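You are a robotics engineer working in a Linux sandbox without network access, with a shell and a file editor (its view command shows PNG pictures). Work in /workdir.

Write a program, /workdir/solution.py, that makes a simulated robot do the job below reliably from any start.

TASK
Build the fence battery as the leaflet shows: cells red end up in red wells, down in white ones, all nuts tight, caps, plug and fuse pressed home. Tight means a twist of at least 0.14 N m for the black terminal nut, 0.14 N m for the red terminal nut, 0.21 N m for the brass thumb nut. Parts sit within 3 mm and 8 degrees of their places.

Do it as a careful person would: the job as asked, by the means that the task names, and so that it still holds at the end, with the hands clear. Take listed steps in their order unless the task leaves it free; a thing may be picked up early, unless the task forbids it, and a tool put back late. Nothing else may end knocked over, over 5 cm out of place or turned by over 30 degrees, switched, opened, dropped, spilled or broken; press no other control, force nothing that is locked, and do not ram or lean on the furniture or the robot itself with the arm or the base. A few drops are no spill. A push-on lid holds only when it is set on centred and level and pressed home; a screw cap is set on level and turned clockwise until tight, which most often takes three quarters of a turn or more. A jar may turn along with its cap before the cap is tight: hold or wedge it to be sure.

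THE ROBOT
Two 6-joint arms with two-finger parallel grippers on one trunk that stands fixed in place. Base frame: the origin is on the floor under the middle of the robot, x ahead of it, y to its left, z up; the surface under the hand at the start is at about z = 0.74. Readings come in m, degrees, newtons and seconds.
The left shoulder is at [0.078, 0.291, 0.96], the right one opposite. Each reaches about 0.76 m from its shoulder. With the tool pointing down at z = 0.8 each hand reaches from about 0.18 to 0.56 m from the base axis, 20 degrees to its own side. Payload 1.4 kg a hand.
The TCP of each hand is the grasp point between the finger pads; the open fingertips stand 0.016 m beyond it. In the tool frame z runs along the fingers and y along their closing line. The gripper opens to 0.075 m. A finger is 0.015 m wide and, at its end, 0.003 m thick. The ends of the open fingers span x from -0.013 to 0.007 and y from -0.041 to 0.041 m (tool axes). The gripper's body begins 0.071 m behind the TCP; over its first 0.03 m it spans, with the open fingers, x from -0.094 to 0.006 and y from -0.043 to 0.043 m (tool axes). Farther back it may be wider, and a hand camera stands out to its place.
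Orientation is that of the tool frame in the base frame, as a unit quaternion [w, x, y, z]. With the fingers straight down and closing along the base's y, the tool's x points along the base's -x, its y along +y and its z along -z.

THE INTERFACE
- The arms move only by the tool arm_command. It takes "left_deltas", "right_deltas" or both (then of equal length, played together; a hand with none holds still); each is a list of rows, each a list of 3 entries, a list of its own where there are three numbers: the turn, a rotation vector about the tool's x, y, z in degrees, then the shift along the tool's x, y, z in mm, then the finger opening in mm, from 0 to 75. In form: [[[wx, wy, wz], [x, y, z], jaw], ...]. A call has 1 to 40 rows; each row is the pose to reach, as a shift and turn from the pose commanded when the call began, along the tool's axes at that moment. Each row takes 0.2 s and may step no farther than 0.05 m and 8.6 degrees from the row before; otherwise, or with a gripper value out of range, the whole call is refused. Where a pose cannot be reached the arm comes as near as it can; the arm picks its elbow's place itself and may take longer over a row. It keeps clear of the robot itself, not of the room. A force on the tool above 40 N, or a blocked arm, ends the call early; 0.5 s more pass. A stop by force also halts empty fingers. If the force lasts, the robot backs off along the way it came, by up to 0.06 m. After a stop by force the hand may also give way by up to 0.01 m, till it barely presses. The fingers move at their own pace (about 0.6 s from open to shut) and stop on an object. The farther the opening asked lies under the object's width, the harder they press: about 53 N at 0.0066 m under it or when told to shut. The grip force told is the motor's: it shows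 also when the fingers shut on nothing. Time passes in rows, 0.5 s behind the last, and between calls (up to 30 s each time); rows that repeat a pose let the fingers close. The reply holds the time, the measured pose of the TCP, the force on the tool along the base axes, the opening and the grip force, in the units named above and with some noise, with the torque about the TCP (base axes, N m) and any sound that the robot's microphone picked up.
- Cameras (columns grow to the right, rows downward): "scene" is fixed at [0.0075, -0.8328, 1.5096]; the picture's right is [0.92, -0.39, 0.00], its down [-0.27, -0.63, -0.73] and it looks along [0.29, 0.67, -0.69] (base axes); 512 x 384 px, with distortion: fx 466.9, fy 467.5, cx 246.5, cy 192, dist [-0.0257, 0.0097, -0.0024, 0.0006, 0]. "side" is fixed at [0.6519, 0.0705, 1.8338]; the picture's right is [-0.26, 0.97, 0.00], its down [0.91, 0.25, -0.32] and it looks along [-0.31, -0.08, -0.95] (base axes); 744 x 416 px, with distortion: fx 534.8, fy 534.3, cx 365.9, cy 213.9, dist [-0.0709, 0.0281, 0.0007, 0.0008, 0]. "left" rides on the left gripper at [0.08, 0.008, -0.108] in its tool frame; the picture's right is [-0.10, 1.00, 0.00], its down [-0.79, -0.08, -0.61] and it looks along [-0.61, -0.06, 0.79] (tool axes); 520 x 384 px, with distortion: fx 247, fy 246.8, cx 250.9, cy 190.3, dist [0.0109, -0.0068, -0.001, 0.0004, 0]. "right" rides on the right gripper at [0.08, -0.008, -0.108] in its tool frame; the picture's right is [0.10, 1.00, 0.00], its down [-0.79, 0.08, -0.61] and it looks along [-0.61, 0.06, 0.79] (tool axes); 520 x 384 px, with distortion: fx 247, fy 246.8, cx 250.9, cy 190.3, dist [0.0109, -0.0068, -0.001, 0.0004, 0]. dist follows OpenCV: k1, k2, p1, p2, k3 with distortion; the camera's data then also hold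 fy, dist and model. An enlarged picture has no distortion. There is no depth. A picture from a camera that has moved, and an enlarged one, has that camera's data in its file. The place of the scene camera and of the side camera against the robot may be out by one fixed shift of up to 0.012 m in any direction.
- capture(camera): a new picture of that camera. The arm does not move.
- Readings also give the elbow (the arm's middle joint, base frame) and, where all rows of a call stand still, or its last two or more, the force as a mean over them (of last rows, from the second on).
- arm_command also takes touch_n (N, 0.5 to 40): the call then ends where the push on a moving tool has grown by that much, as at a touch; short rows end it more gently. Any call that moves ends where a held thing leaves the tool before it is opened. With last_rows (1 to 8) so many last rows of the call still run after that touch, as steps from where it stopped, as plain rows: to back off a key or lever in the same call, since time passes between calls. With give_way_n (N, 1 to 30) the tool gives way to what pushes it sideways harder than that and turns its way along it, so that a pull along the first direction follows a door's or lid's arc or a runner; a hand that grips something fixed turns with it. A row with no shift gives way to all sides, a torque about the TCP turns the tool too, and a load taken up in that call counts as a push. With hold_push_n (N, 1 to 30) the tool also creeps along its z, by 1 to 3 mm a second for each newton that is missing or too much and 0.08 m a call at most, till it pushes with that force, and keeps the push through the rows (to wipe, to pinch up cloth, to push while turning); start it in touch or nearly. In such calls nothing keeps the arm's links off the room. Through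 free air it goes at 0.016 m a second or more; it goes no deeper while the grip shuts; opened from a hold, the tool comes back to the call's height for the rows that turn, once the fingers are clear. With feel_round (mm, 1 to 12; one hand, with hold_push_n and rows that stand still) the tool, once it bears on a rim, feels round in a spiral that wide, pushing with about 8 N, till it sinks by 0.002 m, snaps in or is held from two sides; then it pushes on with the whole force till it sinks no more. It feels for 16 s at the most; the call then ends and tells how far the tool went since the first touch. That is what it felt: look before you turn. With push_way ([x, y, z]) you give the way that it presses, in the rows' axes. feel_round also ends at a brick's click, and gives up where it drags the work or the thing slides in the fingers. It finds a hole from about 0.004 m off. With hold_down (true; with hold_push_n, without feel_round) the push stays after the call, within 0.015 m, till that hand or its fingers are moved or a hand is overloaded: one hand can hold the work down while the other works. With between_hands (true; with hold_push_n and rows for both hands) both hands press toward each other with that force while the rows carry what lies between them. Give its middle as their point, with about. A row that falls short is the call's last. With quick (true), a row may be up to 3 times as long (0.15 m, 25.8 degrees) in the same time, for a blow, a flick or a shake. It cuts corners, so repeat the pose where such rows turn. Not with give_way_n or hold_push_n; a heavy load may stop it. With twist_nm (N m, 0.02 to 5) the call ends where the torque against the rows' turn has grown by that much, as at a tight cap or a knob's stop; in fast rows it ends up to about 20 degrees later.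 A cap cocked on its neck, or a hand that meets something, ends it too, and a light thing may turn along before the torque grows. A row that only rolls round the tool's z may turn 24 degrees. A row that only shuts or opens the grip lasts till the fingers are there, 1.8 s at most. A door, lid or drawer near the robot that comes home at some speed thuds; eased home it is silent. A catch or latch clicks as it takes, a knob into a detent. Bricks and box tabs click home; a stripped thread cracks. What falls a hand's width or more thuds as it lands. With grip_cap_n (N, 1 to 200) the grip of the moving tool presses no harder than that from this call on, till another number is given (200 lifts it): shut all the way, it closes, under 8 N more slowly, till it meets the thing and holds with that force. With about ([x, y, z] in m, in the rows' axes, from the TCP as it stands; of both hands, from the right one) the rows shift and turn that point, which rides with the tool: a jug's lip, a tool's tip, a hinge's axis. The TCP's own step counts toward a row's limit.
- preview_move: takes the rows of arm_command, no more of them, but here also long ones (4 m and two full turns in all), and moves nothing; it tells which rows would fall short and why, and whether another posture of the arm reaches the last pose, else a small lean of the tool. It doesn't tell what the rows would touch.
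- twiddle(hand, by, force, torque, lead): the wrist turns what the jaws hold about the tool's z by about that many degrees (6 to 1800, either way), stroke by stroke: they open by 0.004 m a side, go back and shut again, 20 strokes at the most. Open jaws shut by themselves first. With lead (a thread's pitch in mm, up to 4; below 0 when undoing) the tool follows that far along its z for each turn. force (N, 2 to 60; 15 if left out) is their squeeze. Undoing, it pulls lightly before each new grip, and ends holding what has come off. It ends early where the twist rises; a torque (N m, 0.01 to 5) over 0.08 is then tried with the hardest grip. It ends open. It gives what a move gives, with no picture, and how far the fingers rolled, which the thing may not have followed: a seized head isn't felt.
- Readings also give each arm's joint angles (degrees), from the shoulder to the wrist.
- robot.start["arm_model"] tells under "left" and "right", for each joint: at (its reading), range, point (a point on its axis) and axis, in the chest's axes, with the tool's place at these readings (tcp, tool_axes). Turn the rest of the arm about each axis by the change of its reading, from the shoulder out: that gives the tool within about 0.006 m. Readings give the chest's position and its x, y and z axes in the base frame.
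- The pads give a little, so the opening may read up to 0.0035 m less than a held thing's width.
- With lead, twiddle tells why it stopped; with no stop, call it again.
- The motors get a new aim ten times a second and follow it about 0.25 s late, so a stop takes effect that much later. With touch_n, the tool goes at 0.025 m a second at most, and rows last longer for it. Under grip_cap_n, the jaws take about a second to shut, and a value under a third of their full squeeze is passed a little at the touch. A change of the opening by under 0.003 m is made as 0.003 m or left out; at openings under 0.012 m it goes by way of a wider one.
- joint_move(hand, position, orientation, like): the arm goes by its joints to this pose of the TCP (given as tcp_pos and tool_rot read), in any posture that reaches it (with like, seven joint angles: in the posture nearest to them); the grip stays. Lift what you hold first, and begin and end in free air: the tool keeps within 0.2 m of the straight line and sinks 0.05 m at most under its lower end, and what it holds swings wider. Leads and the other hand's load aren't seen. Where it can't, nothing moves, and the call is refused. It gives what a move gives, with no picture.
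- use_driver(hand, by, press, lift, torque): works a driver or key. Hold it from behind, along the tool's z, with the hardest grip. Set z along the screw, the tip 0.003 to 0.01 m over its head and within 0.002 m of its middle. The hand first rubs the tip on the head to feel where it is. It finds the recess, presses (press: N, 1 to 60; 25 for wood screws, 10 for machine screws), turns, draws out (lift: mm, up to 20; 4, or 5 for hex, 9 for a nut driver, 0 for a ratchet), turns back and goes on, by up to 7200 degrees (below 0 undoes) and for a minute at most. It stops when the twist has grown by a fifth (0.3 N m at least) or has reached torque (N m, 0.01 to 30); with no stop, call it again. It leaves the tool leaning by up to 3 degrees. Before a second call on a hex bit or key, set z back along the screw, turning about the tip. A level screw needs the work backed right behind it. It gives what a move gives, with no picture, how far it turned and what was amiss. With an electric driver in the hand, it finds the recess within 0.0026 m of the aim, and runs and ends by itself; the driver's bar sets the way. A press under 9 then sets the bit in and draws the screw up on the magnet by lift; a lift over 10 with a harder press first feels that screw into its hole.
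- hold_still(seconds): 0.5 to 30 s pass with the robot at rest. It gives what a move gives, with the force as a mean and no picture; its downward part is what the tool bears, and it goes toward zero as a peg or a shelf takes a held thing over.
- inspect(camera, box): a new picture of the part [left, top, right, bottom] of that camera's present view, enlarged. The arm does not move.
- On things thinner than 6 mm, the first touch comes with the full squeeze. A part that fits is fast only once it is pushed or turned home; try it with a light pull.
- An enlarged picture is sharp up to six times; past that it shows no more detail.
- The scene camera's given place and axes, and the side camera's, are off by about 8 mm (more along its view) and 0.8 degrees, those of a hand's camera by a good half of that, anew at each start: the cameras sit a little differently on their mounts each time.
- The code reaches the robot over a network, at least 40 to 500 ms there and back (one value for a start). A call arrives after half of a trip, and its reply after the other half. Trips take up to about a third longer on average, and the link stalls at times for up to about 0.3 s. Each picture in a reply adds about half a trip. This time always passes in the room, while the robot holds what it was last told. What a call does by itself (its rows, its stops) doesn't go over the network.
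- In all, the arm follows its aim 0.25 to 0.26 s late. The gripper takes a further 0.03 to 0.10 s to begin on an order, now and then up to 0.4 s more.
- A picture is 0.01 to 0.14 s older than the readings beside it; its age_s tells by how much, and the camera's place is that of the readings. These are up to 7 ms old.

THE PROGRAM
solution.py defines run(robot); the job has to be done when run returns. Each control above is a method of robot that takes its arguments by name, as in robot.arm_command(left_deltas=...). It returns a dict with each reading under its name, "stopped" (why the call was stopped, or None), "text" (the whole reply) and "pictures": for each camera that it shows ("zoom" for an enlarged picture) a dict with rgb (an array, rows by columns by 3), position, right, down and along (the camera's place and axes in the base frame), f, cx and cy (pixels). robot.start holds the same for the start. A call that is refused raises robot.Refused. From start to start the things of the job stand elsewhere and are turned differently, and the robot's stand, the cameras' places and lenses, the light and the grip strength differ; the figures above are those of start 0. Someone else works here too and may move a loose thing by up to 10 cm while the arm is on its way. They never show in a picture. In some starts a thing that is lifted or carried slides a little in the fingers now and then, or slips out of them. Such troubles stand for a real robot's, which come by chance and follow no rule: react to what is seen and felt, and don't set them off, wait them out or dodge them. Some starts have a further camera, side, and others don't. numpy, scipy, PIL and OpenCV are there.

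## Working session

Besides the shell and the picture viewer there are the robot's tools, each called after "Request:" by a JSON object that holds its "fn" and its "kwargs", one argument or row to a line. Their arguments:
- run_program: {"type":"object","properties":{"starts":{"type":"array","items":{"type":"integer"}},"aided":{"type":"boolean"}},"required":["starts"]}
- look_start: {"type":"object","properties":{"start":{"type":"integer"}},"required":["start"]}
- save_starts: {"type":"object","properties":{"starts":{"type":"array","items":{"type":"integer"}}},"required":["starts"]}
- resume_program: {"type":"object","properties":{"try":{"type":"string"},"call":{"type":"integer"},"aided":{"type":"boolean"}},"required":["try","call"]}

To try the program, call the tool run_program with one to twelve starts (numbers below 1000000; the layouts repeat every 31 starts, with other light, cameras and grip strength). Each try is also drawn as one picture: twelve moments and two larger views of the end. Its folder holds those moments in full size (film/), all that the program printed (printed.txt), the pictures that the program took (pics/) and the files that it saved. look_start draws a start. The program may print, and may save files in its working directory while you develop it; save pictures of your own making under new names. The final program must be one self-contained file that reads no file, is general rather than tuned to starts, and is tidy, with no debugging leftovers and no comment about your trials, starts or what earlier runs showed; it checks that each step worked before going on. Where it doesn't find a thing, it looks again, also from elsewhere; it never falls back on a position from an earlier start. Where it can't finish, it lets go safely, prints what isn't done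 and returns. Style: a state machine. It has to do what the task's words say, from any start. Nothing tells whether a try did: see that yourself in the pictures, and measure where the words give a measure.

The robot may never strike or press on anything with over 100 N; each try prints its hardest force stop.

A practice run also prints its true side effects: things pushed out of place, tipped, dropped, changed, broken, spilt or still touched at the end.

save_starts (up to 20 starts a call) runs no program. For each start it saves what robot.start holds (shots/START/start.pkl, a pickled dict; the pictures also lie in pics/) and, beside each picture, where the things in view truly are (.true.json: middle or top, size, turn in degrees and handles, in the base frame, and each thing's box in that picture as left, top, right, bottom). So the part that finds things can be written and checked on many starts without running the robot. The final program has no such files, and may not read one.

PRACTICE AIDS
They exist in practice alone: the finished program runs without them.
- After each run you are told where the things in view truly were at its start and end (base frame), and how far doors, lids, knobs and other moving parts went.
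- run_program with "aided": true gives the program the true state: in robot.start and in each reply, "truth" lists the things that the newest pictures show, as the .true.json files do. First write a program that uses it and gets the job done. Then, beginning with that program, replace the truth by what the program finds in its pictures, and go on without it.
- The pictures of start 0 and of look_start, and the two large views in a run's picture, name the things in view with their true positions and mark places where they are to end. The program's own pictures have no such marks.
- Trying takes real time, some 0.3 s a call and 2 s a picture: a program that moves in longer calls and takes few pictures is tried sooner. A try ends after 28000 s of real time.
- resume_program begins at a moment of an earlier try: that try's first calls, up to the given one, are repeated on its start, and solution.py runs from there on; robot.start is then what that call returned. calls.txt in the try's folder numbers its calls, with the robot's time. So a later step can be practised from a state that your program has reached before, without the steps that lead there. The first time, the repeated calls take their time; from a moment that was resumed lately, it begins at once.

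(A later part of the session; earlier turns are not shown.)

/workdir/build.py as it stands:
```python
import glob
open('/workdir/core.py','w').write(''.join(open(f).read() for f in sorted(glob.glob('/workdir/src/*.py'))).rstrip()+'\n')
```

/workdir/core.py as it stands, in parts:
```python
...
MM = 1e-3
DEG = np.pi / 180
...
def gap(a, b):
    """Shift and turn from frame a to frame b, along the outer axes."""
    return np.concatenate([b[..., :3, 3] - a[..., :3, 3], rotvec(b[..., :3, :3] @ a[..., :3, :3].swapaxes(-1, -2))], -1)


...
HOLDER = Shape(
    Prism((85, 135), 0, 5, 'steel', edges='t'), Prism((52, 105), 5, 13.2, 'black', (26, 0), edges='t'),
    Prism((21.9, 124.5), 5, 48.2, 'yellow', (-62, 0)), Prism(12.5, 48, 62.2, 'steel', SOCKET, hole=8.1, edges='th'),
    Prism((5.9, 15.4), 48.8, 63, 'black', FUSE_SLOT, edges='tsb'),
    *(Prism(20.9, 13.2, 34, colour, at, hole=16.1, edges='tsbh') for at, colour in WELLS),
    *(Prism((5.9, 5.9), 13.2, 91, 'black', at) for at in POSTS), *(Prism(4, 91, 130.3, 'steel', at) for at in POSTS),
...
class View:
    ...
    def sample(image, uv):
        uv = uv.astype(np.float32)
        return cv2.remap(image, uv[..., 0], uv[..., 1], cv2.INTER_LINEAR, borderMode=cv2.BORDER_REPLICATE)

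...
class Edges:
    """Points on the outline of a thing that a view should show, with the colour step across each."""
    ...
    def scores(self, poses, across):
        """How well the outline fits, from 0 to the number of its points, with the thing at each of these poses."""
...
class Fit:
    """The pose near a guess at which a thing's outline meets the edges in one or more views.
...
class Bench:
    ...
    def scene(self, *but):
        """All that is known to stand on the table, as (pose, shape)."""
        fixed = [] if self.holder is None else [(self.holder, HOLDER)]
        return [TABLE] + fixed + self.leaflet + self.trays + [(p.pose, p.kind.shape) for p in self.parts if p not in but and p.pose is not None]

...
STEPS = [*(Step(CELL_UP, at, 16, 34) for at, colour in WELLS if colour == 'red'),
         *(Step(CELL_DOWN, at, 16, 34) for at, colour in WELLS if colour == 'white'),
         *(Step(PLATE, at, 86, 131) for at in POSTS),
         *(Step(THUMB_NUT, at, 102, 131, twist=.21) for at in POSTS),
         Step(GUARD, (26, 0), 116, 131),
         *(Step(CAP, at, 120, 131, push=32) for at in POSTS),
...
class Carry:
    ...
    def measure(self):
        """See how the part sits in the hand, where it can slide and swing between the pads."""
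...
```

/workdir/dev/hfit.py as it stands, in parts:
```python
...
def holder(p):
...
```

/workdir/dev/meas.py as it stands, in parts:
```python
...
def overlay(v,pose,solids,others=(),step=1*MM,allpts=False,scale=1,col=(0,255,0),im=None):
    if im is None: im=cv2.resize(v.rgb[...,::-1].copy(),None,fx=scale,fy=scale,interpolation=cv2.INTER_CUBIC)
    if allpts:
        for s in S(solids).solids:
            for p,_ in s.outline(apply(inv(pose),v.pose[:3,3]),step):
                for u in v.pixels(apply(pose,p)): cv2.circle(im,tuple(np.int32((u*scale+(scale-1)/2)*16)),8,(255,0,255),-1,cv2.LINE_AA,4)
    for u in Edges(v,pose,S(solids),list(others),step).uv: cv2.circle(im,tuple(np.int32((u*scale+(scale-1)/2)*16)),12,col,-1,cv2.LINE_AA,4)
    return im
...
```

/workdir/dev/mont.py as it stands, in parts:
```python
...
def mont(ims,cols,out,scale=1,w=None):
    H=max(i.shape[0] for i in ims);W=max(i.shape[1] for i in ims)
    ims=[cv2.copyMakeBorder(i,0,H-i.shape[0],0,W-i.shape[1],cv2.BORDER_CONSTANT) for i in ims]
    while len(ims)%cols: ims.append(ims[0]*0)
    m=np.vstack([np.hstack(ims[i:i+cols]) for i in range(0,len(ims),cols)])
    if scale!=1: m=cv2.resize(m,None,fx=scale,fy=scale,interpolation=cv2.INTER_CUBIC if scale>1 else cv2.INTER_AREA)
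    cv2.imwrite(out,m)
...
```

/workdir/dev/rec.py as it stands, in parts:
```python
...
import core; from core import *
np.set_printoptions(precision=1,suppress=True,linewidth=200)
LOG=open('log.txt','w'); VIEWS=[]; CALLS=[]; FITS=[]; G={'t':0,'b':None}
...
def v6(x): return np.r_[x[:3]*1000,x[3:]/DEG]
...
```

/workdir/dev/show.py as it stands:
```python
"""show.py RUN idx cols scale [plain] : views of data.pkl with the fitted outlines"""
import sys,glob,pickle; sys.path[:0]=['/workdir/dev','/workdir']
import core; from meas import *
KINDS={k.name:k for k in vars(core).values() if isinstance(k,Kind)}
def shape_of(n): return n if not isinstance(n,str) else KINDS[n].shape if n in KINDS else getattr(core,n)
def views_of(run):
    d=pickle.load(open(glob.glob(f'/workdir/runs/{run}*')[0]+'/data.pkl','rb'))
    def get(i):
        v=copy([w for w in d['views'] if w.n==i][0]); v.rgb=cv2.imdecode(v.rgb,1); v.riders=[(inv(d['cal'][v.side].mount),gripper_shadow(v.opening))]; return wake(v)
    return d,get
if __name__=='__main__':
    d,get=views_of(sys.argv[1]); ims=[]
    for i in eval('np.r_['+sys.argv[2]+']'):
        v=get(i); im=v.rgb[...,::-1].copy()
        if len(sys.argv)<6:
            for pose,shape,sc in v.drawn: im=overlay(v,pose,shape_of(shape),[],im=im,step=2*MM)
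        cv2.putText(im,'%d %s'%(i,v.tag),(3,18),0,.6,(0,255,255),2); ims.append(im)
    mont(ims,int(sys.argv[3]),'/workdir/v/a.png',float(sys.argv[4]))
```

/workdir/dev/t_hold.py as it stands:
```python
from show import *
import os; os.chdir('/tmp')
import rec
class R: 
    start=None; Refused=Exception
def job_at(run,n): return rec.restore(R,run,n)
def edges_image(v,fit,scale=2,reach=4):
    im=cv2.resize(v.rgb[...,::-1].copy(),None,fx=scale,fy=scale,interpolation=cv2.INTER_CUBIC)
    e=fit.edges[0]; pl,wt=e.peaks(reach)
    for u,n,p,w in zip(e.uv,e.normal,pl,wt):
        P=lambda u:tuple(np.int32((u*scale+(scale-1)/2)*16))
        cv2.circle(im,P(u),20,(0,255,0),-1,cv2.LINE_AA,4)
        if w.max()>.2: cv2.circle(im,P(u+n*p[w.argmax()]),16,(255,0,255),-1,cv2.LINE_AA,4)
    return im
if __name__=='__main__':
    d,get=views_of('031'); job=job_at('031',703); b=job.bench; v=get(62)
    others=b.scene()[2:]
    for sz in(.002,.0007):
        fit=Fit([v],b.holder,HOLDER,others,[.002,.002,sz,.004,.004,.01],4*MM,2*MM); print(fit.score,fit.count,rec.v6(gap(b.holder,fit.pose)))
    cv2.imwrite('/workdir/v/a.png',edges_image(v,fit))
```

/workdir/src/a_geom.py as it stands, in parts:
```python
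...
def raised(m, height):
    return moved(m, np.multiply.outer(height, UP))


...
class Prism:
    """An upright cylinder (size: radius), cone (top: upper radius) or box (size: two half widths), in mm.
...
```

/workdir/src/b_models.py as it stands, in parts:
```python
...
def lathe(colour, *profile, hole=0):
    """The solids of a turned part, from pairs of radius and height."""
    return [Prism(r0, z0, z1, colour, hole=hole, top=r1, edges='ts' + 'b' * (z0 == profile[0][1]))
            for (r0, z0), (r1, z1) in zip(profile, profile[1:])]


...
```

```bash
cd /workdir && for s in 15 21; do sed -n '/== approach fuse/,$p' runs/032_start$s/log.txt | cut -c1-170 | grep -v "^  learn\|^  part\|  holder" | head -32; echo; done
```

```text
== approach fuse call 107 t 179 cpu 72
  plan fuse right final cost 0.5 tilt 25 open 48 rel 42 head -5>-1 sweep 0 hold 18.0
  sight 49 0.29 (fit 0.34) [ 1.5  1.3  1.3  0.1  0.3 -1. ]
== grasp fuse call 110 t 214 cpu 72
  glide [ 0.9 -0.2 -0.   0.2 -0.1 -0.1] F [0.1 0.5 0.2]
  sight 50 0.52 (fit 0.53) [-1.4  1.2  5.9  0.1  0.   0.6]
  shut 28.1 50N [ 0.6  0.2  0.2  0.1 -0.1 -0. ]
  glide [ 1.7  2.1  0.8  0.4 -0.3  0.2] F [-2.8 -3.2 -0.3]
  inhand 51 0.55 0.57 n142 [-0.   0.4  0.1  0.1  1.6  1. ] y 0.4 open 28.1
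== insert fuse call 119 t 236 cpu 72
  inhand 53 0.56 0.42 n142 [-0.   0.1  0.2 -0.3  0.5 -0.2] y 0.5 open 28.1
  AIM [ 0.4  1.2 32.   0.2  0.9  0.4] F [ 2.3  1.4 -0.2]
  inhand 55 0.60 0.55 n141 [-0.2  0.1  0.3 -0.   0.   0.2] y 0.6 open 28.1
  AIM [ 1.4  0.6 20.4  0.3  0.  -0.1] F [1.3 0.8 0.2]
  inhand 57 0.53 0.55 n123 [-0.  -0.   0.1 -0.   0.  -0.1] y 0.6 open 28.1
  AIM [-0.9 -0.3 10.  -0.1  0.3  0.3] F [-0.5  0.2  0.7]
  inhand 59 0.60 0.59 n133 [-0.  -0.   0.  -0.1  0.  -0.1] y 0.5 open 28.1
  AIM [ 1.7 -0.5 20.8  0.2 -0.2  0. ] F [ 1.  -0.2 -0.4]
  inhand 61 0.56 0.59 n122 [-0.1  0.   0.  -0.2 -0.3 -0.3] y 0.6 open 28.1
  AIM [-0.6  0.4 10.1 -0.3 -0.2  0.6] F [-0.3  1.   1.7]
  inhand 63 0.60 0.58 n133 [ 0.3 -0.1 -0.3 -0.   0.2 -0. ] y 0.5 open 28.1
  AIM [ 4.4  0.3 20.6  0.1  0.1  0. ] F [1.6 0.3 0.2]
  inhand 65 0.51 0.55 n119 [ 0.1 -0.  -0.1 -0.1  0.1 -0.1] y 0.4 open 28.1
  AIM [-1.   0.  10.  -0.2  0.8  0.4] F [1.3 0.2 2.4]
  inhand 67 0.60 0.60 n135 [ 0.  -0.  -0.1 -0.1 -0.  -0.2] y 0.4 open 28.1
  AIM [ 1.7  1.4 20.8  0.  -0.   0.1] F [1.6 0.5 0.3]
  inhand 69 0.52 0.57 n119 [ 0.  -0.  -0.1 -0.1 -0.3 -0.2] y 0.4 open 28.1
  AIM [-1.   0.6 10.2 -0.8 -0.   0.3] F [-0.3 -0.5  1.8]
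  inhand 71 0.60 0.58 n133 [-0.1  0.1  0.3 -0.1  0.3 -0. ] y 0.4 open 28.1
  AIM [-1.4  1.5 19.8  0.1  0.3  0.1] F [ 0.4 -0.2 -1.1]
  inhand 73 0.54 0.58 n121 [-0.2 -0.1 -0.  -0.  -0.6 -0.1] y 0.4 open 28.1
  AIM [-1.   0.5 10.6 -0.2 -0.7  0.2] F [ 0.8 -0.2  1.2]

== approach fuse call 111 t 220 cpu 93
  plan fuse left final cost 0.5 tilt 25 open 48 rel 42 head -4>-1 sweep 0 hold 18.0
  sight 51 0.49 (fit 0.56) [ 2.9  0.7 -1.5  0.2  1.  -0.2]
== grasp fuse call 113 t 254 cpu 94
  glide [ 0.7 -1.2  2.3 -0.2 -0.1 -0.1] F [-1.2  0.4 -0.5]
  sight 52 0.25 (fit 0.29) [-7.2  0.9  1.5 -0.3 -1.  -1.4]
  shut 28.3 56N [ 0.   0.2  0.   0.2 -0.1 -0.1]
  glide [-0.8 -0.3 -0.8  0.   0.1 -0.2] F [ 0.1 -0.3 -0.5]
  inhand 53 0.24 0.49 n125 [-1.7  0.7 -3.9  0.1  6.4  1.3] y 0.7 open 28.3
== insert fuse call 122 t 279 cpu 94
  inhand 55 0.64 0.64 n118 [ 0.4 -0.  -0.7 -0.3 -0.5 -0.3] y 0.6 open 28.3
  AIM [-3.4 -6.8 39.9 -0.7 -1.  -0.4] F [-2.7  3.7 -0.5]
  inhand 57 0.60 0.53 n132 [-0.1  0.1  0.1 -0.3 -0.1 -0.3] y 0.8 open 28.1
  AIM [ 2.1  0.3 22.8 -0.2 -0.3  0.7] F [-0.7  1.8 -1.6]
  inhand 59 0.62 0.65 n116 [ 0.1 -0.1 -0.2  0.  -0.2 -0.2] y 0.6 open 28.1
  AIM [-1.4 -0.2 10.  -0.1 -0.3 -0.1] F [ 0.6 -0.8  1.5]
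  inhand 61 0.57 0.56 n138 [ 0.1  0.  -0.2 -0.1 -0.2 -0.1] y 0.6 open 28.1
  AIM [-0.9  0.1 20.6  0.  -0.2  0.2] F [ 0.4  0.  -0.1]
  inhand 63 0.56 0.50 n144 [ 0.  -0.1  0.   0.1  0.1 -0. ] y 0.5 open 28.1
  AIM [-1.2 -0.4 10.1  0.   0.2 -0.4] F [ 1.8 -2.   2.6]
  inhand 65 0.66 0.53 n120 [-0.7  0.   0.6 -0.  -2.1 -0.2] y 0.5 open 28.1
  AIM [ 3.8 -2.4 25.7 -0.6 -2.4  0.3] F [-0.1  0.1  0.1]
  inhand 67 0.61 0.65 n112 [ 0.1 -0.1 -0.4  0.3 -0.6  0.2] y 0.4 open 28.1
  AIM [-0.7 -0.9 10.2 -0.1 -0.4 -0.7] F [ 0.6 -1.8  1.5]
  inhand 69 0.65 0.62 n121 [-0.  -0.  -0.1 -0.1 -0.3 -0.3] y 0.4 open 28.1
  AIM [-0.5  1.3 21.4 -0.1 -0.2  0.2] F [ 1.6 -2.2 -0.4]
  inhand 71 0.59 0.54 n136 [ 0.  -0.1  0.1  0.1  0.1  0.1] y 0.3 open 28.1
  AIM [-0.5  0.9 11.  -0.2  0.1 -0.4] F [-1.6  3.1 -0.3]
  inhand 73 0.61 0.59 n131 [ 0.   0.  -0.2  0.  -0.2 -0.1] y 0.4 open 28.1
  AIM [-2.3 -0.2 23.4 -0.4 -0.4  0.2] F [-1.3  1.2 -1.2]
  inhand 75 0.61 0.67 n110 [ 0.  -0.1  0.1  0.2  0.2  0.1] y 0.2 open 28.1
  AIM [-0.8 -0.2 10.3 -0.4 -0.1 -0.3] F [ 1.7 -1.6  2.8]
```

```bash
cd /workdir && python3 dev/show.py 032_start21 51,52,53,59 4 0.75 && cp v/a.png v/a1.png && python3 dev/show.py 032_start15 49,50,51,57 4 0.75 && cp v/a.png v/a2.png && python3 dev/show.py 032_start0 51,52,63,65 4 0.75 && python3 -c "
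import cv2,numpy as np
cv2.imwrite('v/a.png',np.vstack([cv2.imread('v/%s.png'%n) for n in ('a1','a2','a')]))"
```

```text
(no output)
```

View /workdir/v/a.png

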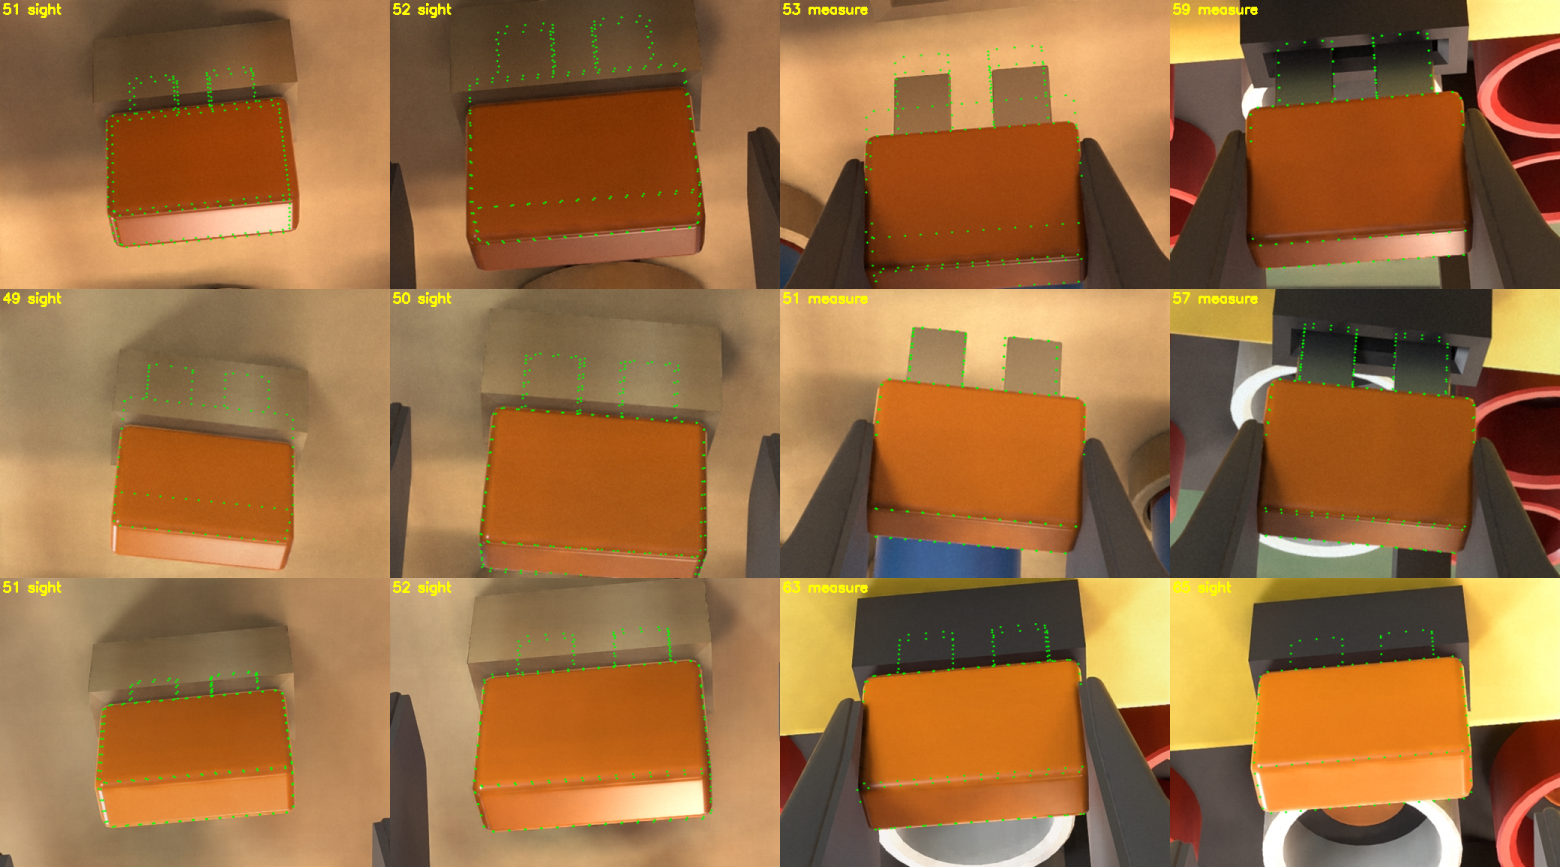

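```bash
cd /workdir && cat > dev/t_s.py <<'E'
from t_hold import *
def last_ck(run,frac=None):
    return sorted(int(f.split('ck_')[1][:-4]) for f in glob.glob(f'/workdir/runs/{run}/ck_*.pkl'))
if __name__=='__main__':
    run='032_start15'; d,get=views_of(run); job=job_at(run,107); b=job.bench; part=[p for p in b.parts if p.kind is FUSE][0]
    others=b.scene(part); v=get(49); right=get(50).drawn[-1][0]; wrong=v.drawn[-1][0]
    print((inv(b.trays[1][0])@right)[:3,3]*1000,(inv(b.trays[1][0])@wrong)[:3,3]*1000,(inv(b.trays[1][0])@part.pose)[:3,3]*1000)
    ims=[]
    for g in (part.pose,right):
        e=Edges(v,g,FUSE.shape,others,2*MM); print(len(e),e.scores(np.array([wrong,right]),4)/len(e))
        f=Fit([v],g,FUSE.shape,others,[.002]*3+[.006,.006,.06],2*MM,1.5*MM); print(f.score,f.count); ims.append(edges_image(v,f,1.5))
        for u,c,o in list(zip(e.uv,e.change,e.owner))[::4]: print(u.round(),c.round(2),o)
    cv2.imwrite('/workdir/v/a.png',np.hstack(ims))
E
python3 dev/t_s.py
```

```text
[-27.8 -29.3  13.4] [-27.4 -31.    8.6] [-28.8 -32.5   7.3]
56 [0.6 0. ]
0.3468347866375751 92
[371. 313.] [-0.4  0.1  0.9] 0
[372. 273.] [-0.8 -0.6 -0.1] 0
[304. 267.] [-0.8 -0.6 -0.1] 0
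[236. 260.] [-0.8 -0.6 -0.1] 0
[167. 254.] [-0.8 -0.6 -0.1] 0
[141. 281.] [-0.4  0.1  0.9] 0
[182. 302.] [-0.4  0.1  0.9] 0
[248. 307.] [-0.4  0.1  0.9] 0
[313. 313.] [-0.4  0.1  0.9] 0
[380. 154.] [ 0.2 -0.3 -0.9] 0
[380. 203.] [ 0.2 -0.3 -0.9] 0
[380. 254.] [ 0.2 -0.3 -0.9] 0
[151. 156.] [-0.2  0.3  0.9] 0
[146. 206.] [-0.2  0.3  0.9] 0
75 [0.4 0.1]
0.43497363157641156 99
[388. 365.] [-0.4  0.1  0.9] 0
[388. 329.] [-0.8 -0.6 -0.1] 0
[319. 322.] [-0.8 -0.6 -0.1] 0
[251. 316.] [-0.8 -0.6 -0.1] 0
[182. 309.] [-0.8 -0.6 -0.1] 0
[157. 334.] [-0.4  0.1  0.9] 0
[198. 353.] [-0.4  0.1  0.9] 0
[264. 359.] [-0.4  0.1  0.9] 0
[329. 365.] [-0.4  0.1  0.9] 0
[393. 196.] [-0.2  0.3  0.9] 0
[328. 189.] [-0.5  0.1  0.9] 0
[263. 183.] [-0.5  0.1  0.9] 0
[198. 177.] [-0.2  0.3  0.9] 0
[400. 228.] [ 0.2 -0.3 -0.9] 0
[398. 281.] [ 0.2 -0.3 -0.9] 0
[173. 181.] [-0.2  0.3  0.9] 0
[166. 232.] [-0.2  0.3  0.9] 0
[159. 286.] [-0.2  0.3  0.9] 0
[310. 182.] [ 0.8  0.2 -0.6] 1
```

```bash
cd /workdir && for s in 5 7; do sed -n '/== screw red/,$p' runs/032_start$s/log.txt | cut -c1-170 | grep -v "^  learn" | head -14; echo; done; grep -B2 "RESTING.* [23]\.[0-9] " runs/032_start0/log.txt | grep "sight\|REST" | tail -12;  for s in 5 7; do grep -B3 "TROUBLE the fuse does not sit" runs/032_start$s/log.txt; done; grep -h -B3 "TROUBLE the plug is not" runs/032_start5/log.txt
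```

```text
== screw red terminal nut call 338 t 705 cpu 81
  plan red terminal nut right turn cost 2.6 tilt 10 open 41 rel 0 head 37>98 sweep 190 hold 2.7
  sight 144 0.14 (fit 0.20) [ 2.2 -9.4 -2.   0.   0.   0. ]
TROUBLE the red terminal nut is not where it was seen
== recover red terminal nut call 340 t 710 cpu 82
  anchor right adrift False [ 0.2  0.6 -0.1 -0.  -0.1  0.2] dt 1.6
  glide [ 1.8  0.6  0.4  0.  -0.1 -0.1] F [-0.1  0.4  0.2]
== choose red terminal nut call 343 t 716 cpu 82
== search red terminal nut call 343 t 716 cpu 82
  part red terminal nut None
  locate cpu 2.8
  part red terminal nut None
  locate cpu 5.3
  anchor left adrift False [-3.5 -3.2 -0.8 -0.7  0.1 -0.2] dt 235.7

== screw red terminal nut call 372 t 708 cpu 97
  plan red terminal nut right turn cost 2.7 tilt 5 open 41 rel 0 head 51>101 sweep 190 hold 2.1
  sight 161 0.19 (fit 0.23) [ 3.1 -9.4  1.7 -0.   0.  -0. ]
TROUBLE the red terminal nut is not where it was seen
== recover red terminal nut call 374 t 714 cpu 97
  anchor right adrift False [-0.1  0.  -0.2 -0.   0.   0.1] dt 1.5
  glide [ 0.9  0.3 -0.9 -0.  -0.  -0. ] F [-1.9 -0.7  0.2]
== choose red terminal nut call 377 t 721 cpu 97
== search red terminal nut call 377 t 721 cpu 97
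  part red terminal nut None
  locate cpu 2.4
  part red terminal nut None
  locate cpu 4.5
  anchor left adrift False [-2.3 -2.9 -2.4 -1.4  0.6 -1. ] dt 591.8

  sight 247 0.29 (fit 0.34) [ 3.  -4.7  2.4 -0.1  0.1 -0. ]
  RESTING [ 3.5 -5.6  3.1 -0.1  0.1 -0.2]
  sight 259 0.35 (fit 0.37) [ 3.1 -3.7  2.6  4.  -0.2 -0. ]
  RESTING [ 3.3 -3.8  3.5  4.  -0.2 -0.1]
  sight 267 0.28 (fit 0.33) [ 3.2 -5.4  2.  -0.1  0.1 -0. ]
  RESTING [ 3.3 -5.3  2.7 -0.1  0.1 -0. ]
  sight 273 0.29 (fit 0.34) [ 3.2 -5.1  1.7 -0.1  0.  -0. ]
  RESTING [ 3.4 -5.2  2.9 -0.1  0.1  0. ]
  sight 291 0.29 (fit 0.30) [-0.3  0.6 -0.8 -0.  -0.   0. ]
  RESTING [ 3.1 -5.8  2.3 -0.1 -0.1 -0.2]
  sight 301 0.32 (fit 0.35) [ 3.3 -3.6  2.7  4.  -0.2 -0. ]
  RESTING [ 3.4 -3.8  3.4  4.  -0.1 -0. ]
  holder 102 0.67 n1306 [-1.1 -0.8  0.4  0.   0.2 -0.2]
  sight 103 0.48 (fit 0.48) [ 0.4  0.8  0.8 -0.3  0.1  0.7]
  RESTING [ 0.1  2.1  2.6  0.  -0.3  0.3]
TROUBLE the fuse does not sit in its place
  holder 111 0.63 n1311 [ 0.9 -0.7  0.8  0.  -0.1 -0.1]
  sight 112 0.42 (fit 0.48) [-2.9 -0.2  4.1  0.2 -0.2  0.3]
  RESTING [-3.1 -0.6  3.5 -0.   0.2  0.3]
TROUBLE the fuse does not sit in its place
--
  holder 119 0.66 n1219 [ 0.5  1.2  0.5 -0.1 -0.1  0.2]
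  sight 120 0.54 (fit 0.54) [-4.   1.1  4.7  0.4  2.1  1. ]
  RESTING [-1.7 -0.6  2.6  0.1  0.1  1.1]
TROUBLE the fuse does not sit in its place
--
  holder 127 0.67 n1239 [ 0.4  0.6  0.2 -0.  -0.   0.1]
  sight 128 0.49 (fit 0.49) [-1.6 -0.8  3.1 -0.1 -1.3  0. ]
  RESTING [-1.6 -0.5  2.3  0.  -0.1  0.3]
TROUBLE the fuse does not sit in its place
  plan plug right final cost 0.3 tilt 10 open 44 rel 38 head 50>18 sweep 0 hold 15.2
  anchor right adrift False [ 2.4  1.7 -1.1 -0.3 -0.9  1.7] dt 386.3
  sight 112 0.00 (fit 0.04) [ 4.2 -9.2 -1.1  0.  -0.2 -0. ]
TROUBLE the plug is not where it was seen
```

```bash
cd /workdir && python3 dev/show.py 032_start5 144,112,103 3 0.75 && cp v/a.png v/a1.png && python3 dev/show.py 032_start7 161,112,120 3 0.75 && cp v/a.png v/a2.png && python3 dev/show.py 032_start0 247,245,67 3 0.75 && python3 -c "
import cv2,numpy as np
cv2.imwrite('v/a.png',np.vstack([cv2.imread('v/%s.png'%n) for n in ('a1','a2','a')]))"
```

```text
(no output)
```

View /workdir/v/a.png

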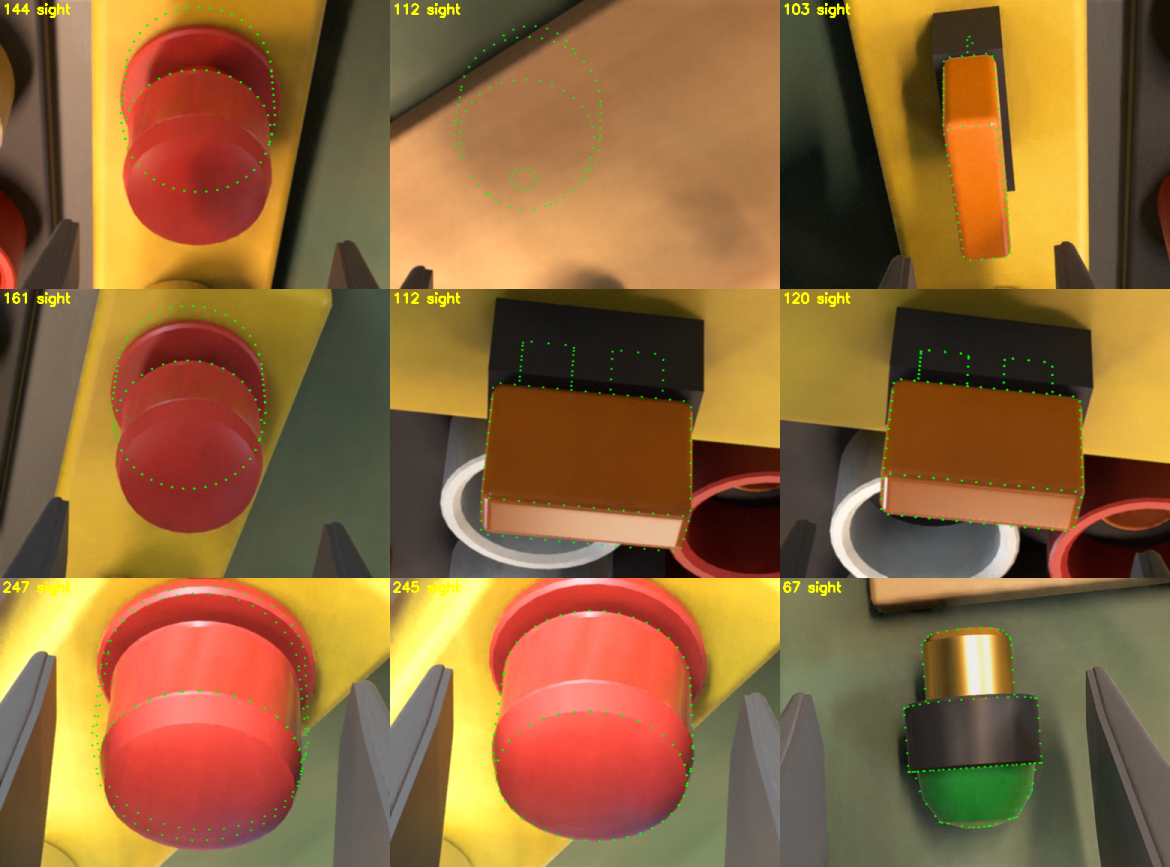

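```bash
cd /workdir && cat > dev/t_s2.py <<'E'
from t_hold import *
run='032_start5'; d,get=views_of(run); job=job_at(run,338); b=job.bench; part=job.part
others=b.scene(part); v=get(144); wrong=v.drawn[0][0]; g=raised(b.holder@STEPS[15].seat,.007); print(rec.v6(gap(g,part.pose)))
e=Edges(v,g,part.kind.shape,others,2*MM); print(len(e),e.scores(np.array([wrong,g]),8)/len(e))
ims=[]
for gg in (g,):
    f=Fit([v],gg,part.kind.shape,others,[.002]*3+[.006,.006,.06],2*MM,1.5*MM); print(f.score,f.count,rec.v6(gap(g,f.pose))); ims.append(edges_image(v,f,1.5))
for u,c,o,n in list(zip(e.uv,e.change,e.owner,e.normal))[::3]: print(u.round(),c.round(2),o,(v.sample(v.tones,(u+8*n)[None,None])-v.sample(v.tones,(u-8*n)[None,None]))[0,0].round(2))
cv2.imwrite('/workdir/v/a.png',np.hstack(ims))
E
sed -i 's/np.set_printoptions(precision=1,suppress=True,linewidth=200)/np.set_printoptions(precision=1 if "start" in os.getcwd() else 2,suppress=True,linewidth=200)/' dev/rec.py; python3 dev/t_s2.py
```

```text
[  0.75   0.23  -0.71   0.15   0.23 -60.33]
76 [0.53 0.47]
0.6369889872839642 106 [-0.06  1.38 -0.6  -0.03  0.06  0.  ]
[165. 223.] [-0.    0.99 -0.16] 0 [-0.15  0.72  0.05]
[364. 225.] [-0.    0.99 -0.16] 0 [ 0.11  0.62 -0.21]
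[349. 129.] [0.9  0.34 0.29] 0 [-0.11 -0.09  0.02]
[321. 101.] [0.9  0.34 0.29] 0 [-0.18 -0.15 -0.07]
[281.  87.] [-0.23  0.91 -0.36] 0 [-0.14 -0.17 -0.07]
[237.  89.] [-0.23  0.91 -0.36] 0 [-0.11 -0.17 -0.15]
[199. 108.] [0.9  0.34 0.29] 0 [-0.08  0.12  0.17]
[177. 139.] [0.9  0.34 0.29] 0 [-0.06  0.17  0.26]
[170. 178.] [-0.    0.99 -0.16] 0 [-0.06  0.58  0.04]
[167. 204.] [-0.    0.99 -0.16] 0 [-0.14  0.73  0.06]
[361. 181.] [ 0.   -0.99  0.16] 0 [ 0.22 -0.17  0.23]
[363. 208.] [ 0.   -0.99  0.16] 0 [-0.05 -0.58  0.23]
[174. 268.] [-0.16  0.96 -0.22] 1 [-0.1   0.81  0.08]
[197. 298.] [-0.16  0.96 -0.22] 1 [-0.02  0.79 -0.07]
[233. 317.] [-0.16  0.96 -0.22] 1 [ 0.03  0.71 -0.14]
[276. 321.] [-0.16  0.96 -0.22] 1 [-0.02  0.68 -0.21]
[316. 310.] [-0.16  0.96 -0.22] 1 [ 0.14  0.7  -0.28]
[346. 285.] [-0.16  0.96 -0.22] 1 [ 0.23  0.69 -0.31]
[358. 240.] [-0.9  -0.34 -0.29] 1 [ 0.18  0.64 -0.31]
[342. 205.] [-0.9  -0.34 -0.29] 1 [ 0.06 -0.11 -0.24]
[307. 181.] [-0.9  -0.34 -0.29] 1 [ 0.01  0.01 -0.08]
[260. 172.] [-0.9  -0.34 -0.29] 1 [-0.03  0.01 -0.04]
[215. 183.] [-0.9  -0.34 -0.29] 1 [ 0.03 -0.05 -0.11]
[182. 210.] [-0.9  -0.34 -0.29] 1 [ 0.1  -0.17 -0.19]
[168. 244.] [-0.    0.99 -0.16] 1 [-0.1   0.72  0.02]
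[358. 258.] [ 0.16 -0.96  0.22] 1 [-0.22 -0.68  0.27]
```

```bash
cd /workdir && cat > dev/m_seated.py <<'E'
from show import *
import re
def seated(run,name,state=('check',)):
    d,get=views_of(run); out=[]; cur=None; h=None
    for l in open(f'/workdir/runs/{run}/log.txt'):
        if l.startswith('=='): cur=l
        m=re.match(r'  holder (\d+)',l)
        if m: h=int(m[1])
        m=re.match(r'  sight (\d+)',l)
        if m and cur.split()[1] in state and name in cur and h==int(m[1])-1:
            v=get(int(m[1])); H=max(get(h).drawn,key=lambda x:x[2])[0]; v.pose=inv(H)@v.pose; out.append(v)
    return out
if __name__=='__main__':
    vs=sum((seated('032_start%d'%s,'fuse') for s in(0,5,7)),[]); print(len(vs))
    def make(hx,hy,z0,z1): return [Prism((hx,hy),z0,z1,'orange',edges='tsb')]
    H=[(np.eye(4),HOLDER)]
    p,pose,v2=measure(vs,STEPS[17].seat,make,dict(hx=4.1,hy=14.2,z0=12,z1=32),['hx','hy','z0','z1'],H,[.0002,.0002,1e-5,.003,.003,.005],reaches=(12,8,5,4,3,3),cam=(.25*MM,.03*DEG))
    ims=[overlay(v,pose,make(**p),H) for v in v2]
    vs=sum((seated('032_start%d'%s,'plug') for s in(0,5,7)),[]); print(len(vs))
    def make(r,z0,z1,a,b,zb,c,zc,zd): return [*lathe('black', (r, z0), (r, z1)),*lathe('green', (a, z1), (b,zb), (c,zc), (2, zd))]
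    p,pose,v2=measure(vs,STEPS[18].seat,make,dict(r=12,z0=12.5,z1=23.9,a=11,b=9.95,zb=28.7,c=7.05,zc=33.3,zd=34.6),['r','z0','z1','a','b','c','zc'],H,[.0002,.0002,1e-5,.02,.02,.005],reaches=(12,8,5,4,3,3),cam=(.25*MM,.03*DEG))
    ims+=[overlay(v,pose,make(**p),H) for v in v2]
    vs=seated('032_start0','red terminal',('tighten',))[::3][:8]; print(len(vs))
    def make(r,z0,z1,a,za,b,zb): return lathe('red',(r,z0),(r,z1),(a,za),(b,zb))
    p,pose,v2=measure(vs,STEPS[15].seat,make,dict(r=13.5,z0=1.4,z1=15.5,a=12.55,za=20.1,b=8.9,zb=22.25),['r','z0','z1','a','za','b','zb'],H,[.0002,.0002,1e-5,.003,.003,.005],reaches=(8,5,4,3,3),cam=(.25*MM,.03*DEG))
    ims+=[overlay(v,pose,make(**p),H) for v in v2[:1]]
    mont(ims,4,'/workdir/v/a.png',.7)
E
cd dev; python3 m_seated.py
```

```text
7
score 0.58 hx=3.88(0.01) hy=14.41(0.02) z0=11.95(0.19) z1=32.71(0.17) pos [-61.89  33.9   51.  ] lean 0.3
3Traceback (most recent call last):
  File "/workdir/dev/m_seated.py", line 21, in <module>
    p,pose,v2=measure(vs,STEPS[18].seat,make,dict(r=12,z0=12.5,z1=23.9,a=11,b=9.95,zb=28.7,c=7.05,zc=33.3,zd=34.6),['r','z0','z1','a','b','c','zc'],H,[.0002,.0002,1e-5,.02,.02,.005],reaches=(12,8,5,4,3,3),cam=(.25*MM,.03*DEG))
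              ~~~~~~~^^^^^^^^^^^^^^^^^^^^^^^^^^^^^^^^^^^^^^^^^^^^^^^^^^^^^^^^^^^^^^^^^^^^^^^^^^^^^^^^^^^^^^^^^^^^^^^^^^^^^^^^^^^^^^^^^^^^^^^^^^^^^^^^^^^^^^^^^^^^^^^^^^^^^^^^^^^^^^^^^^^^^^^^^^^^^^^^^^^^^^^^^^^^^^^^^^^^^^^^^^^^^
  File "/workdir/dev/meas.py", line 33, in measure
    global CUR; CUR[:]=[v]; solids=make(**p)
                                   ~~~~^^^^^
  File "/workdir/dev/m_seated.py", line 20, in make
    def make(r,z0,z1,a,b,zb,c,zc,zd): return [*lathe('black', (r, z0), (r, z1)),*lathe('green', (a, z1), (b,zb), (c,zc), (2, zd))]
                                               ~~~~~^^^^^^^^^^^^^^^^^^^^^^^^^^^
  File "/workdir/core.py", line 345, in lathe
    return [Prism(r0, z0, z1, colour, hole=hole, top=r1, edges='ts' + 'b' * (z0 == profile[0][1]))
                                                                      ~~~~^~~~~~~~~~~~~~~~~~~~~~~
TypeError: can't multiply sequence by non-int of type 'numpy.bool'
```

```bash
cd /workdir && sed -i "s/edges='ts' + 'b' \* (z0 == profile\[0\]\[1\]))/edges='tsb' if z0 == profile[0][1] else 'ts')/" src/b_models.py && python3 build.py && cd dev && python3 m_seated.py
```

```text
7
score 0.58 hx=3.88(0.01) hy=14.41(0.02) z0=11.95(0.19) z1=32.71(0.17) pos [-61.89  33.9   51.  ] lean 0.3
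3
score 0.70 r=12.02(0.02) z0=11.78(0.08) z1=23.85(0.07) a=10.74(0.02) b=10.09(0.03) c=7.10(0.02) zc=33.02(0.07) pos [-61.45 -33.74  49.8 ] lean 0.4
8
score 0.67 r=13.46(0.03) z0=2.09(0.24) z1=16.11(0.22) a=12.39(0.03) za=20.57(0.21) b=8.90(1.00) zb=22.25(1.00) pos [-62.09 -98.17  54.  ] lean 0.2
```

View /workdir/v/a.png

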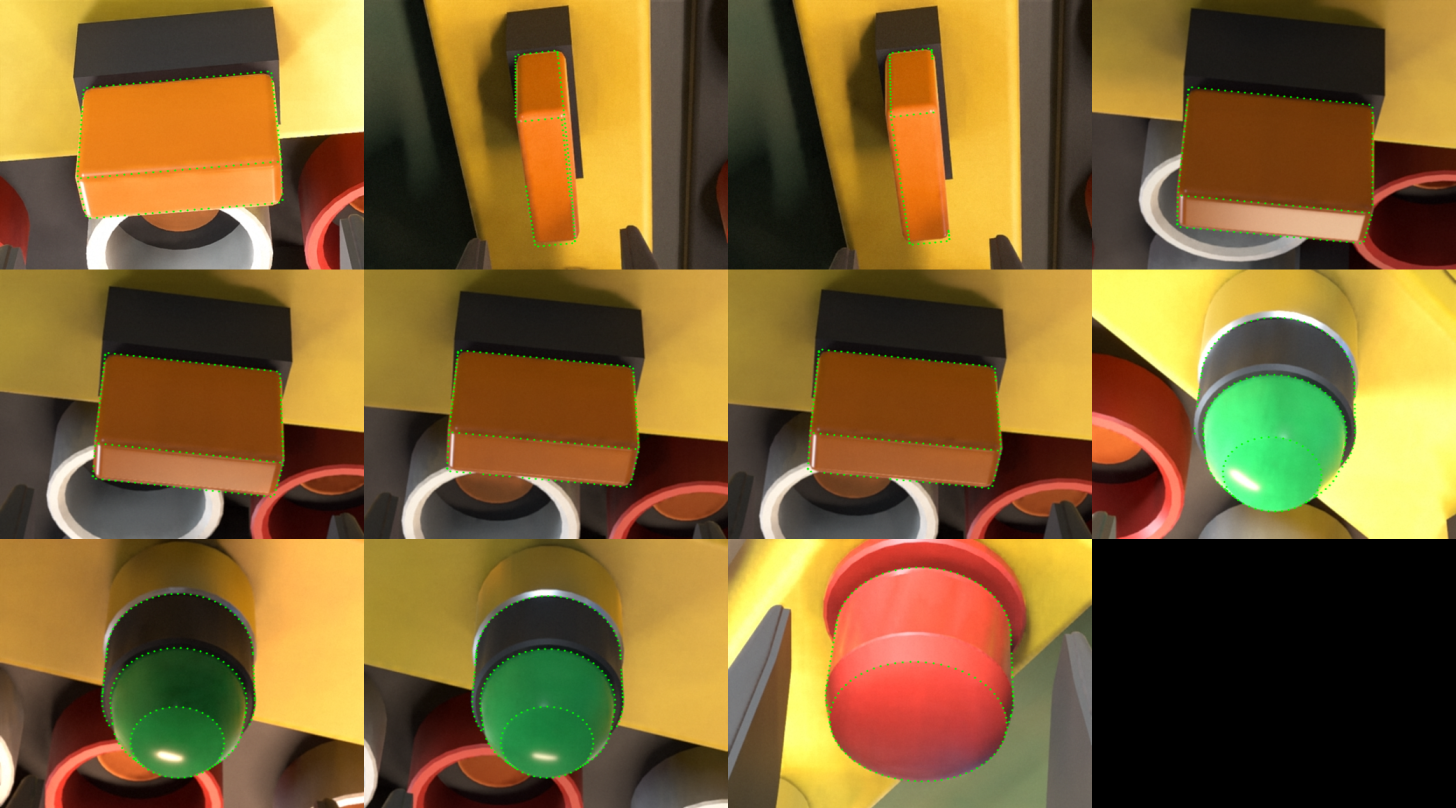

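```bash
cd /workdir && grep -h "part plug" runs/032_start5/log.txt; sed -n '/== choose plug/,/== choose red/p' runs/032_start5/log.txt | cut -c1-170 | grep -v "^  learn\|holder\|inhand" | head -60; grep -h "heard\|PULL" runs/032_start{3,5,7}/log.txt | cut -c1-150
```

```text
  part plug (array([-30.3, 187.4,   4.9]), 'lean 0')
  part plug (array([  6.7, 232.5,   6.7]), 'lean 0')
== choose plug call 252 t 508 cpu 74
== approach plug call 252 t 508 cpu 74
  plan plug right final cost 0.3 tilt 10 open 44 rel 38 head 50>18 sweep 0 hold 15.2
  anchor right adrift False [ 2.4  1.7 -1.1 -0.3 -0.9  1.7] dt 386.3
  sight 112 0.00 (fit 0.04) [ 4.2 -9.2 -1.1  0.  -0.2 -0. ]
TROUBLE the plug is not where it was seen
== recover plug call 256 t 523 cpu 75
  anchor right adrift False [-0.  -0.  -0.2 -0.   0.  -0. ] dt 1.7
  glide [ 0.8  1.8  0.2  0.2 -0.1  0.1] F [ 0.1  0.7 -0.1]
== choose plug call 259 t 530 cpu 75
== search plug call 259 t 530 cpu 75
  anchor left adrift False [-0.5  0.2 -1.3  0.1 -0.1  0.1] dt 20.3
  part plug (array([  6.7, 232.5,   6.7]), 'lean 0')
  locate cpu 0.3
== choose plug call 275 t 555 cpu 76
== approach plug call 275 t 555 cpu 76
  plan plug right final cost 0.3 tilt 10 open 44 rel 38 head 60>18 sweep 0 hold 15.2
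  sight 120 0.48 (fit 0.52) [ 4.5 -0.6  1.1  0.  -0.  -0. ]
== grasp plug call 278 t 566 cpu 76
  glide [ 1.7  3.4  3.8  0.5 -0.3 -0. ] F [0.1 0.7 0.9]
  sight 121 0.48 (fit 0.50) [-1.5  0.3  1.2 -0.  -0.  -0. ]
  shut 22.6 52N [ 0.   0.1  0.   0.   0.1 -0. ]
  glide [-0.7 -0.  -2.9 -0.2  0.1 -0.1] F [ 0.2  0.1 -0.2]
== insert plug call 287 t 590 cpu 77
  AIM [ 0.2  2.3 35.6 -0.3  0.7  0. ] F [-0.4  0.6  0.6]
  AIM [-0.2 -0.9 22.4 -0.1  0.1  0. ] F [-0.1  0.3 -0.2]
  AIM [-0.2  0.1  8.1 -0.2  0.5 -0.1] F [ 0.  -0.1 -0.9]
== seat plug call 298 t 611 cpu 78
== press plug call 299 t 616 cpu 78
  AIM [ 0.3 -0.   2.3  0.1  0.3  0.1] F [0.6 1.5 5.1]
    ! 302 621.9 ['heard: snap']
  PRESS [(array([-0.3,  0.8,  3.4]), True)]
  AIM [-0.   0.4  1.4 -0.   1.2  0.1] F [-0.3  0.8  3.4]
  PULL True [(array([0.6, 0.1, 0.3]), array([-1.3, -0.2, -3.4])), (array([0.3, 0.2, 0.3]), array([2.2, 1.4, 0.1]))]
== release plug call 306 t 630 cpu 79
  glide [ 0.6 -0.1 -0.3  0.1 -0.3 -0.1] F [ 0.   0.9 -0.6]
== check plug call 309 t 637 cpu 79
  sight 134 0.39 (fit 0.45) [-0.3 -0.9  0.  -0.2  1.4 -0. ]
  RESTING [-0.6  0.3  1.1 -0.3  2.6  0.3]
== choose red terminal nut call 311 t 637 cpu 79
  PULL False [(array([ 4. , -3.6,  9.9]), array([-1.2,  1.4, -1.1])), (array([ 0.4, -1.6,  0.6]), array([-0.6,  0.4, -0.8]))]
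  PULL False [(array([ 4.7, -5.6, 12.2]), array([-1.1,  0.5, -0.7])), (array([-0.7, -0.2,  0.5]), array([ 0.4, -0.5, -0.6]))]
  PULL False [(array([ 3.3, -1.9,  6.3]), array([-0.1, -0.1, -0.4])), (array([ 0.5, -0.5,  1.1]), array([ 0.3, -0.3, -0.2]))]
  PULL False [(array([ 3.6, -3.5,  6.3]), array([-0.3, -0.5, -0.9])), (array([ 0.9, -1. ,  1.7]), array([-3.2,  3.2,  0.4]))]
  PULL False [(array([ 5.2, -4.5, 12.7]), array([ 2.4, -1.7, -0.9])), (array([ 1.2, -1.2,  0.8]), array([ 1.3, -1.6,  0.8]))]
  PULL False [(array([ 4. , -2.5,  8.4]), array([ 1.2,  0.1, -0.9])), (array([ 1.6, -0.6,  2.2]), array([ 0.8, -1.2, -0.2]))]
    ! 220 446.0 ['heard: snap']
  PULL True [(array([-0.9, -0.7,  1.9]), array([-2.1,  2.9, -5.2])), (array([-1.2, -0.9,  1. ]), array([-1.7,  2.1, -1.1]))]
  PULL True [(array([ 0.8, -0.1,  2. ]), array([-0.9,  2.5, -3.3])), (array([-0.2, -0.5,  1.3]), array([ 1.1, -1.9,  0.5]))]
    ! 302 621.9 ['heard: snap']
  PULL True [(array([0.6, 0.1, 0.3]), array([-1.3, -0.2, -3.4])), (array([0.3, 0.2, 0.3]), array([2.2, 1.4, 0.1]))]
    ! 232 429.0 ['heard: snap']
  PULL True [(array([0.8, 0. , 1.3]), array([-0.8,  0. , -4.1])), (array([0.6, 0.3, 1.1]), array([ 0.5, -0.3, -0.8]))]
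  PULL True [(array([0.6, 0.6, 1.3]), array([-0.9,  0.2, -3.2])), (array([0.5, 0.5, 1. ]), array([ 0.2, -0.2,  0.5]))]
  PULL True [(array([0.2, 0.7, 1.3]), array([-1.7, -1. , -4.6])), (array([-0.3,  1.5,  0.8]), array([-1.1, -1.8, -0.4]))]
  PULL True [(array([0.1, 0.5, 1.1]), array([-2. , -1.5, -4.6])), (array([0.1, 1.2, 0.9]), array([ 0.9, -0.8,  1.1]))]
    ! 336 630.9 ['heard: snap']
  PULL True [(array([0.3, 0.6, 1. ]), array([ 0.8,  1. , -2.1])), (array([-0.1,  0.8,  0.5]), array([-0.7,  0.6, -0.9]))]
```

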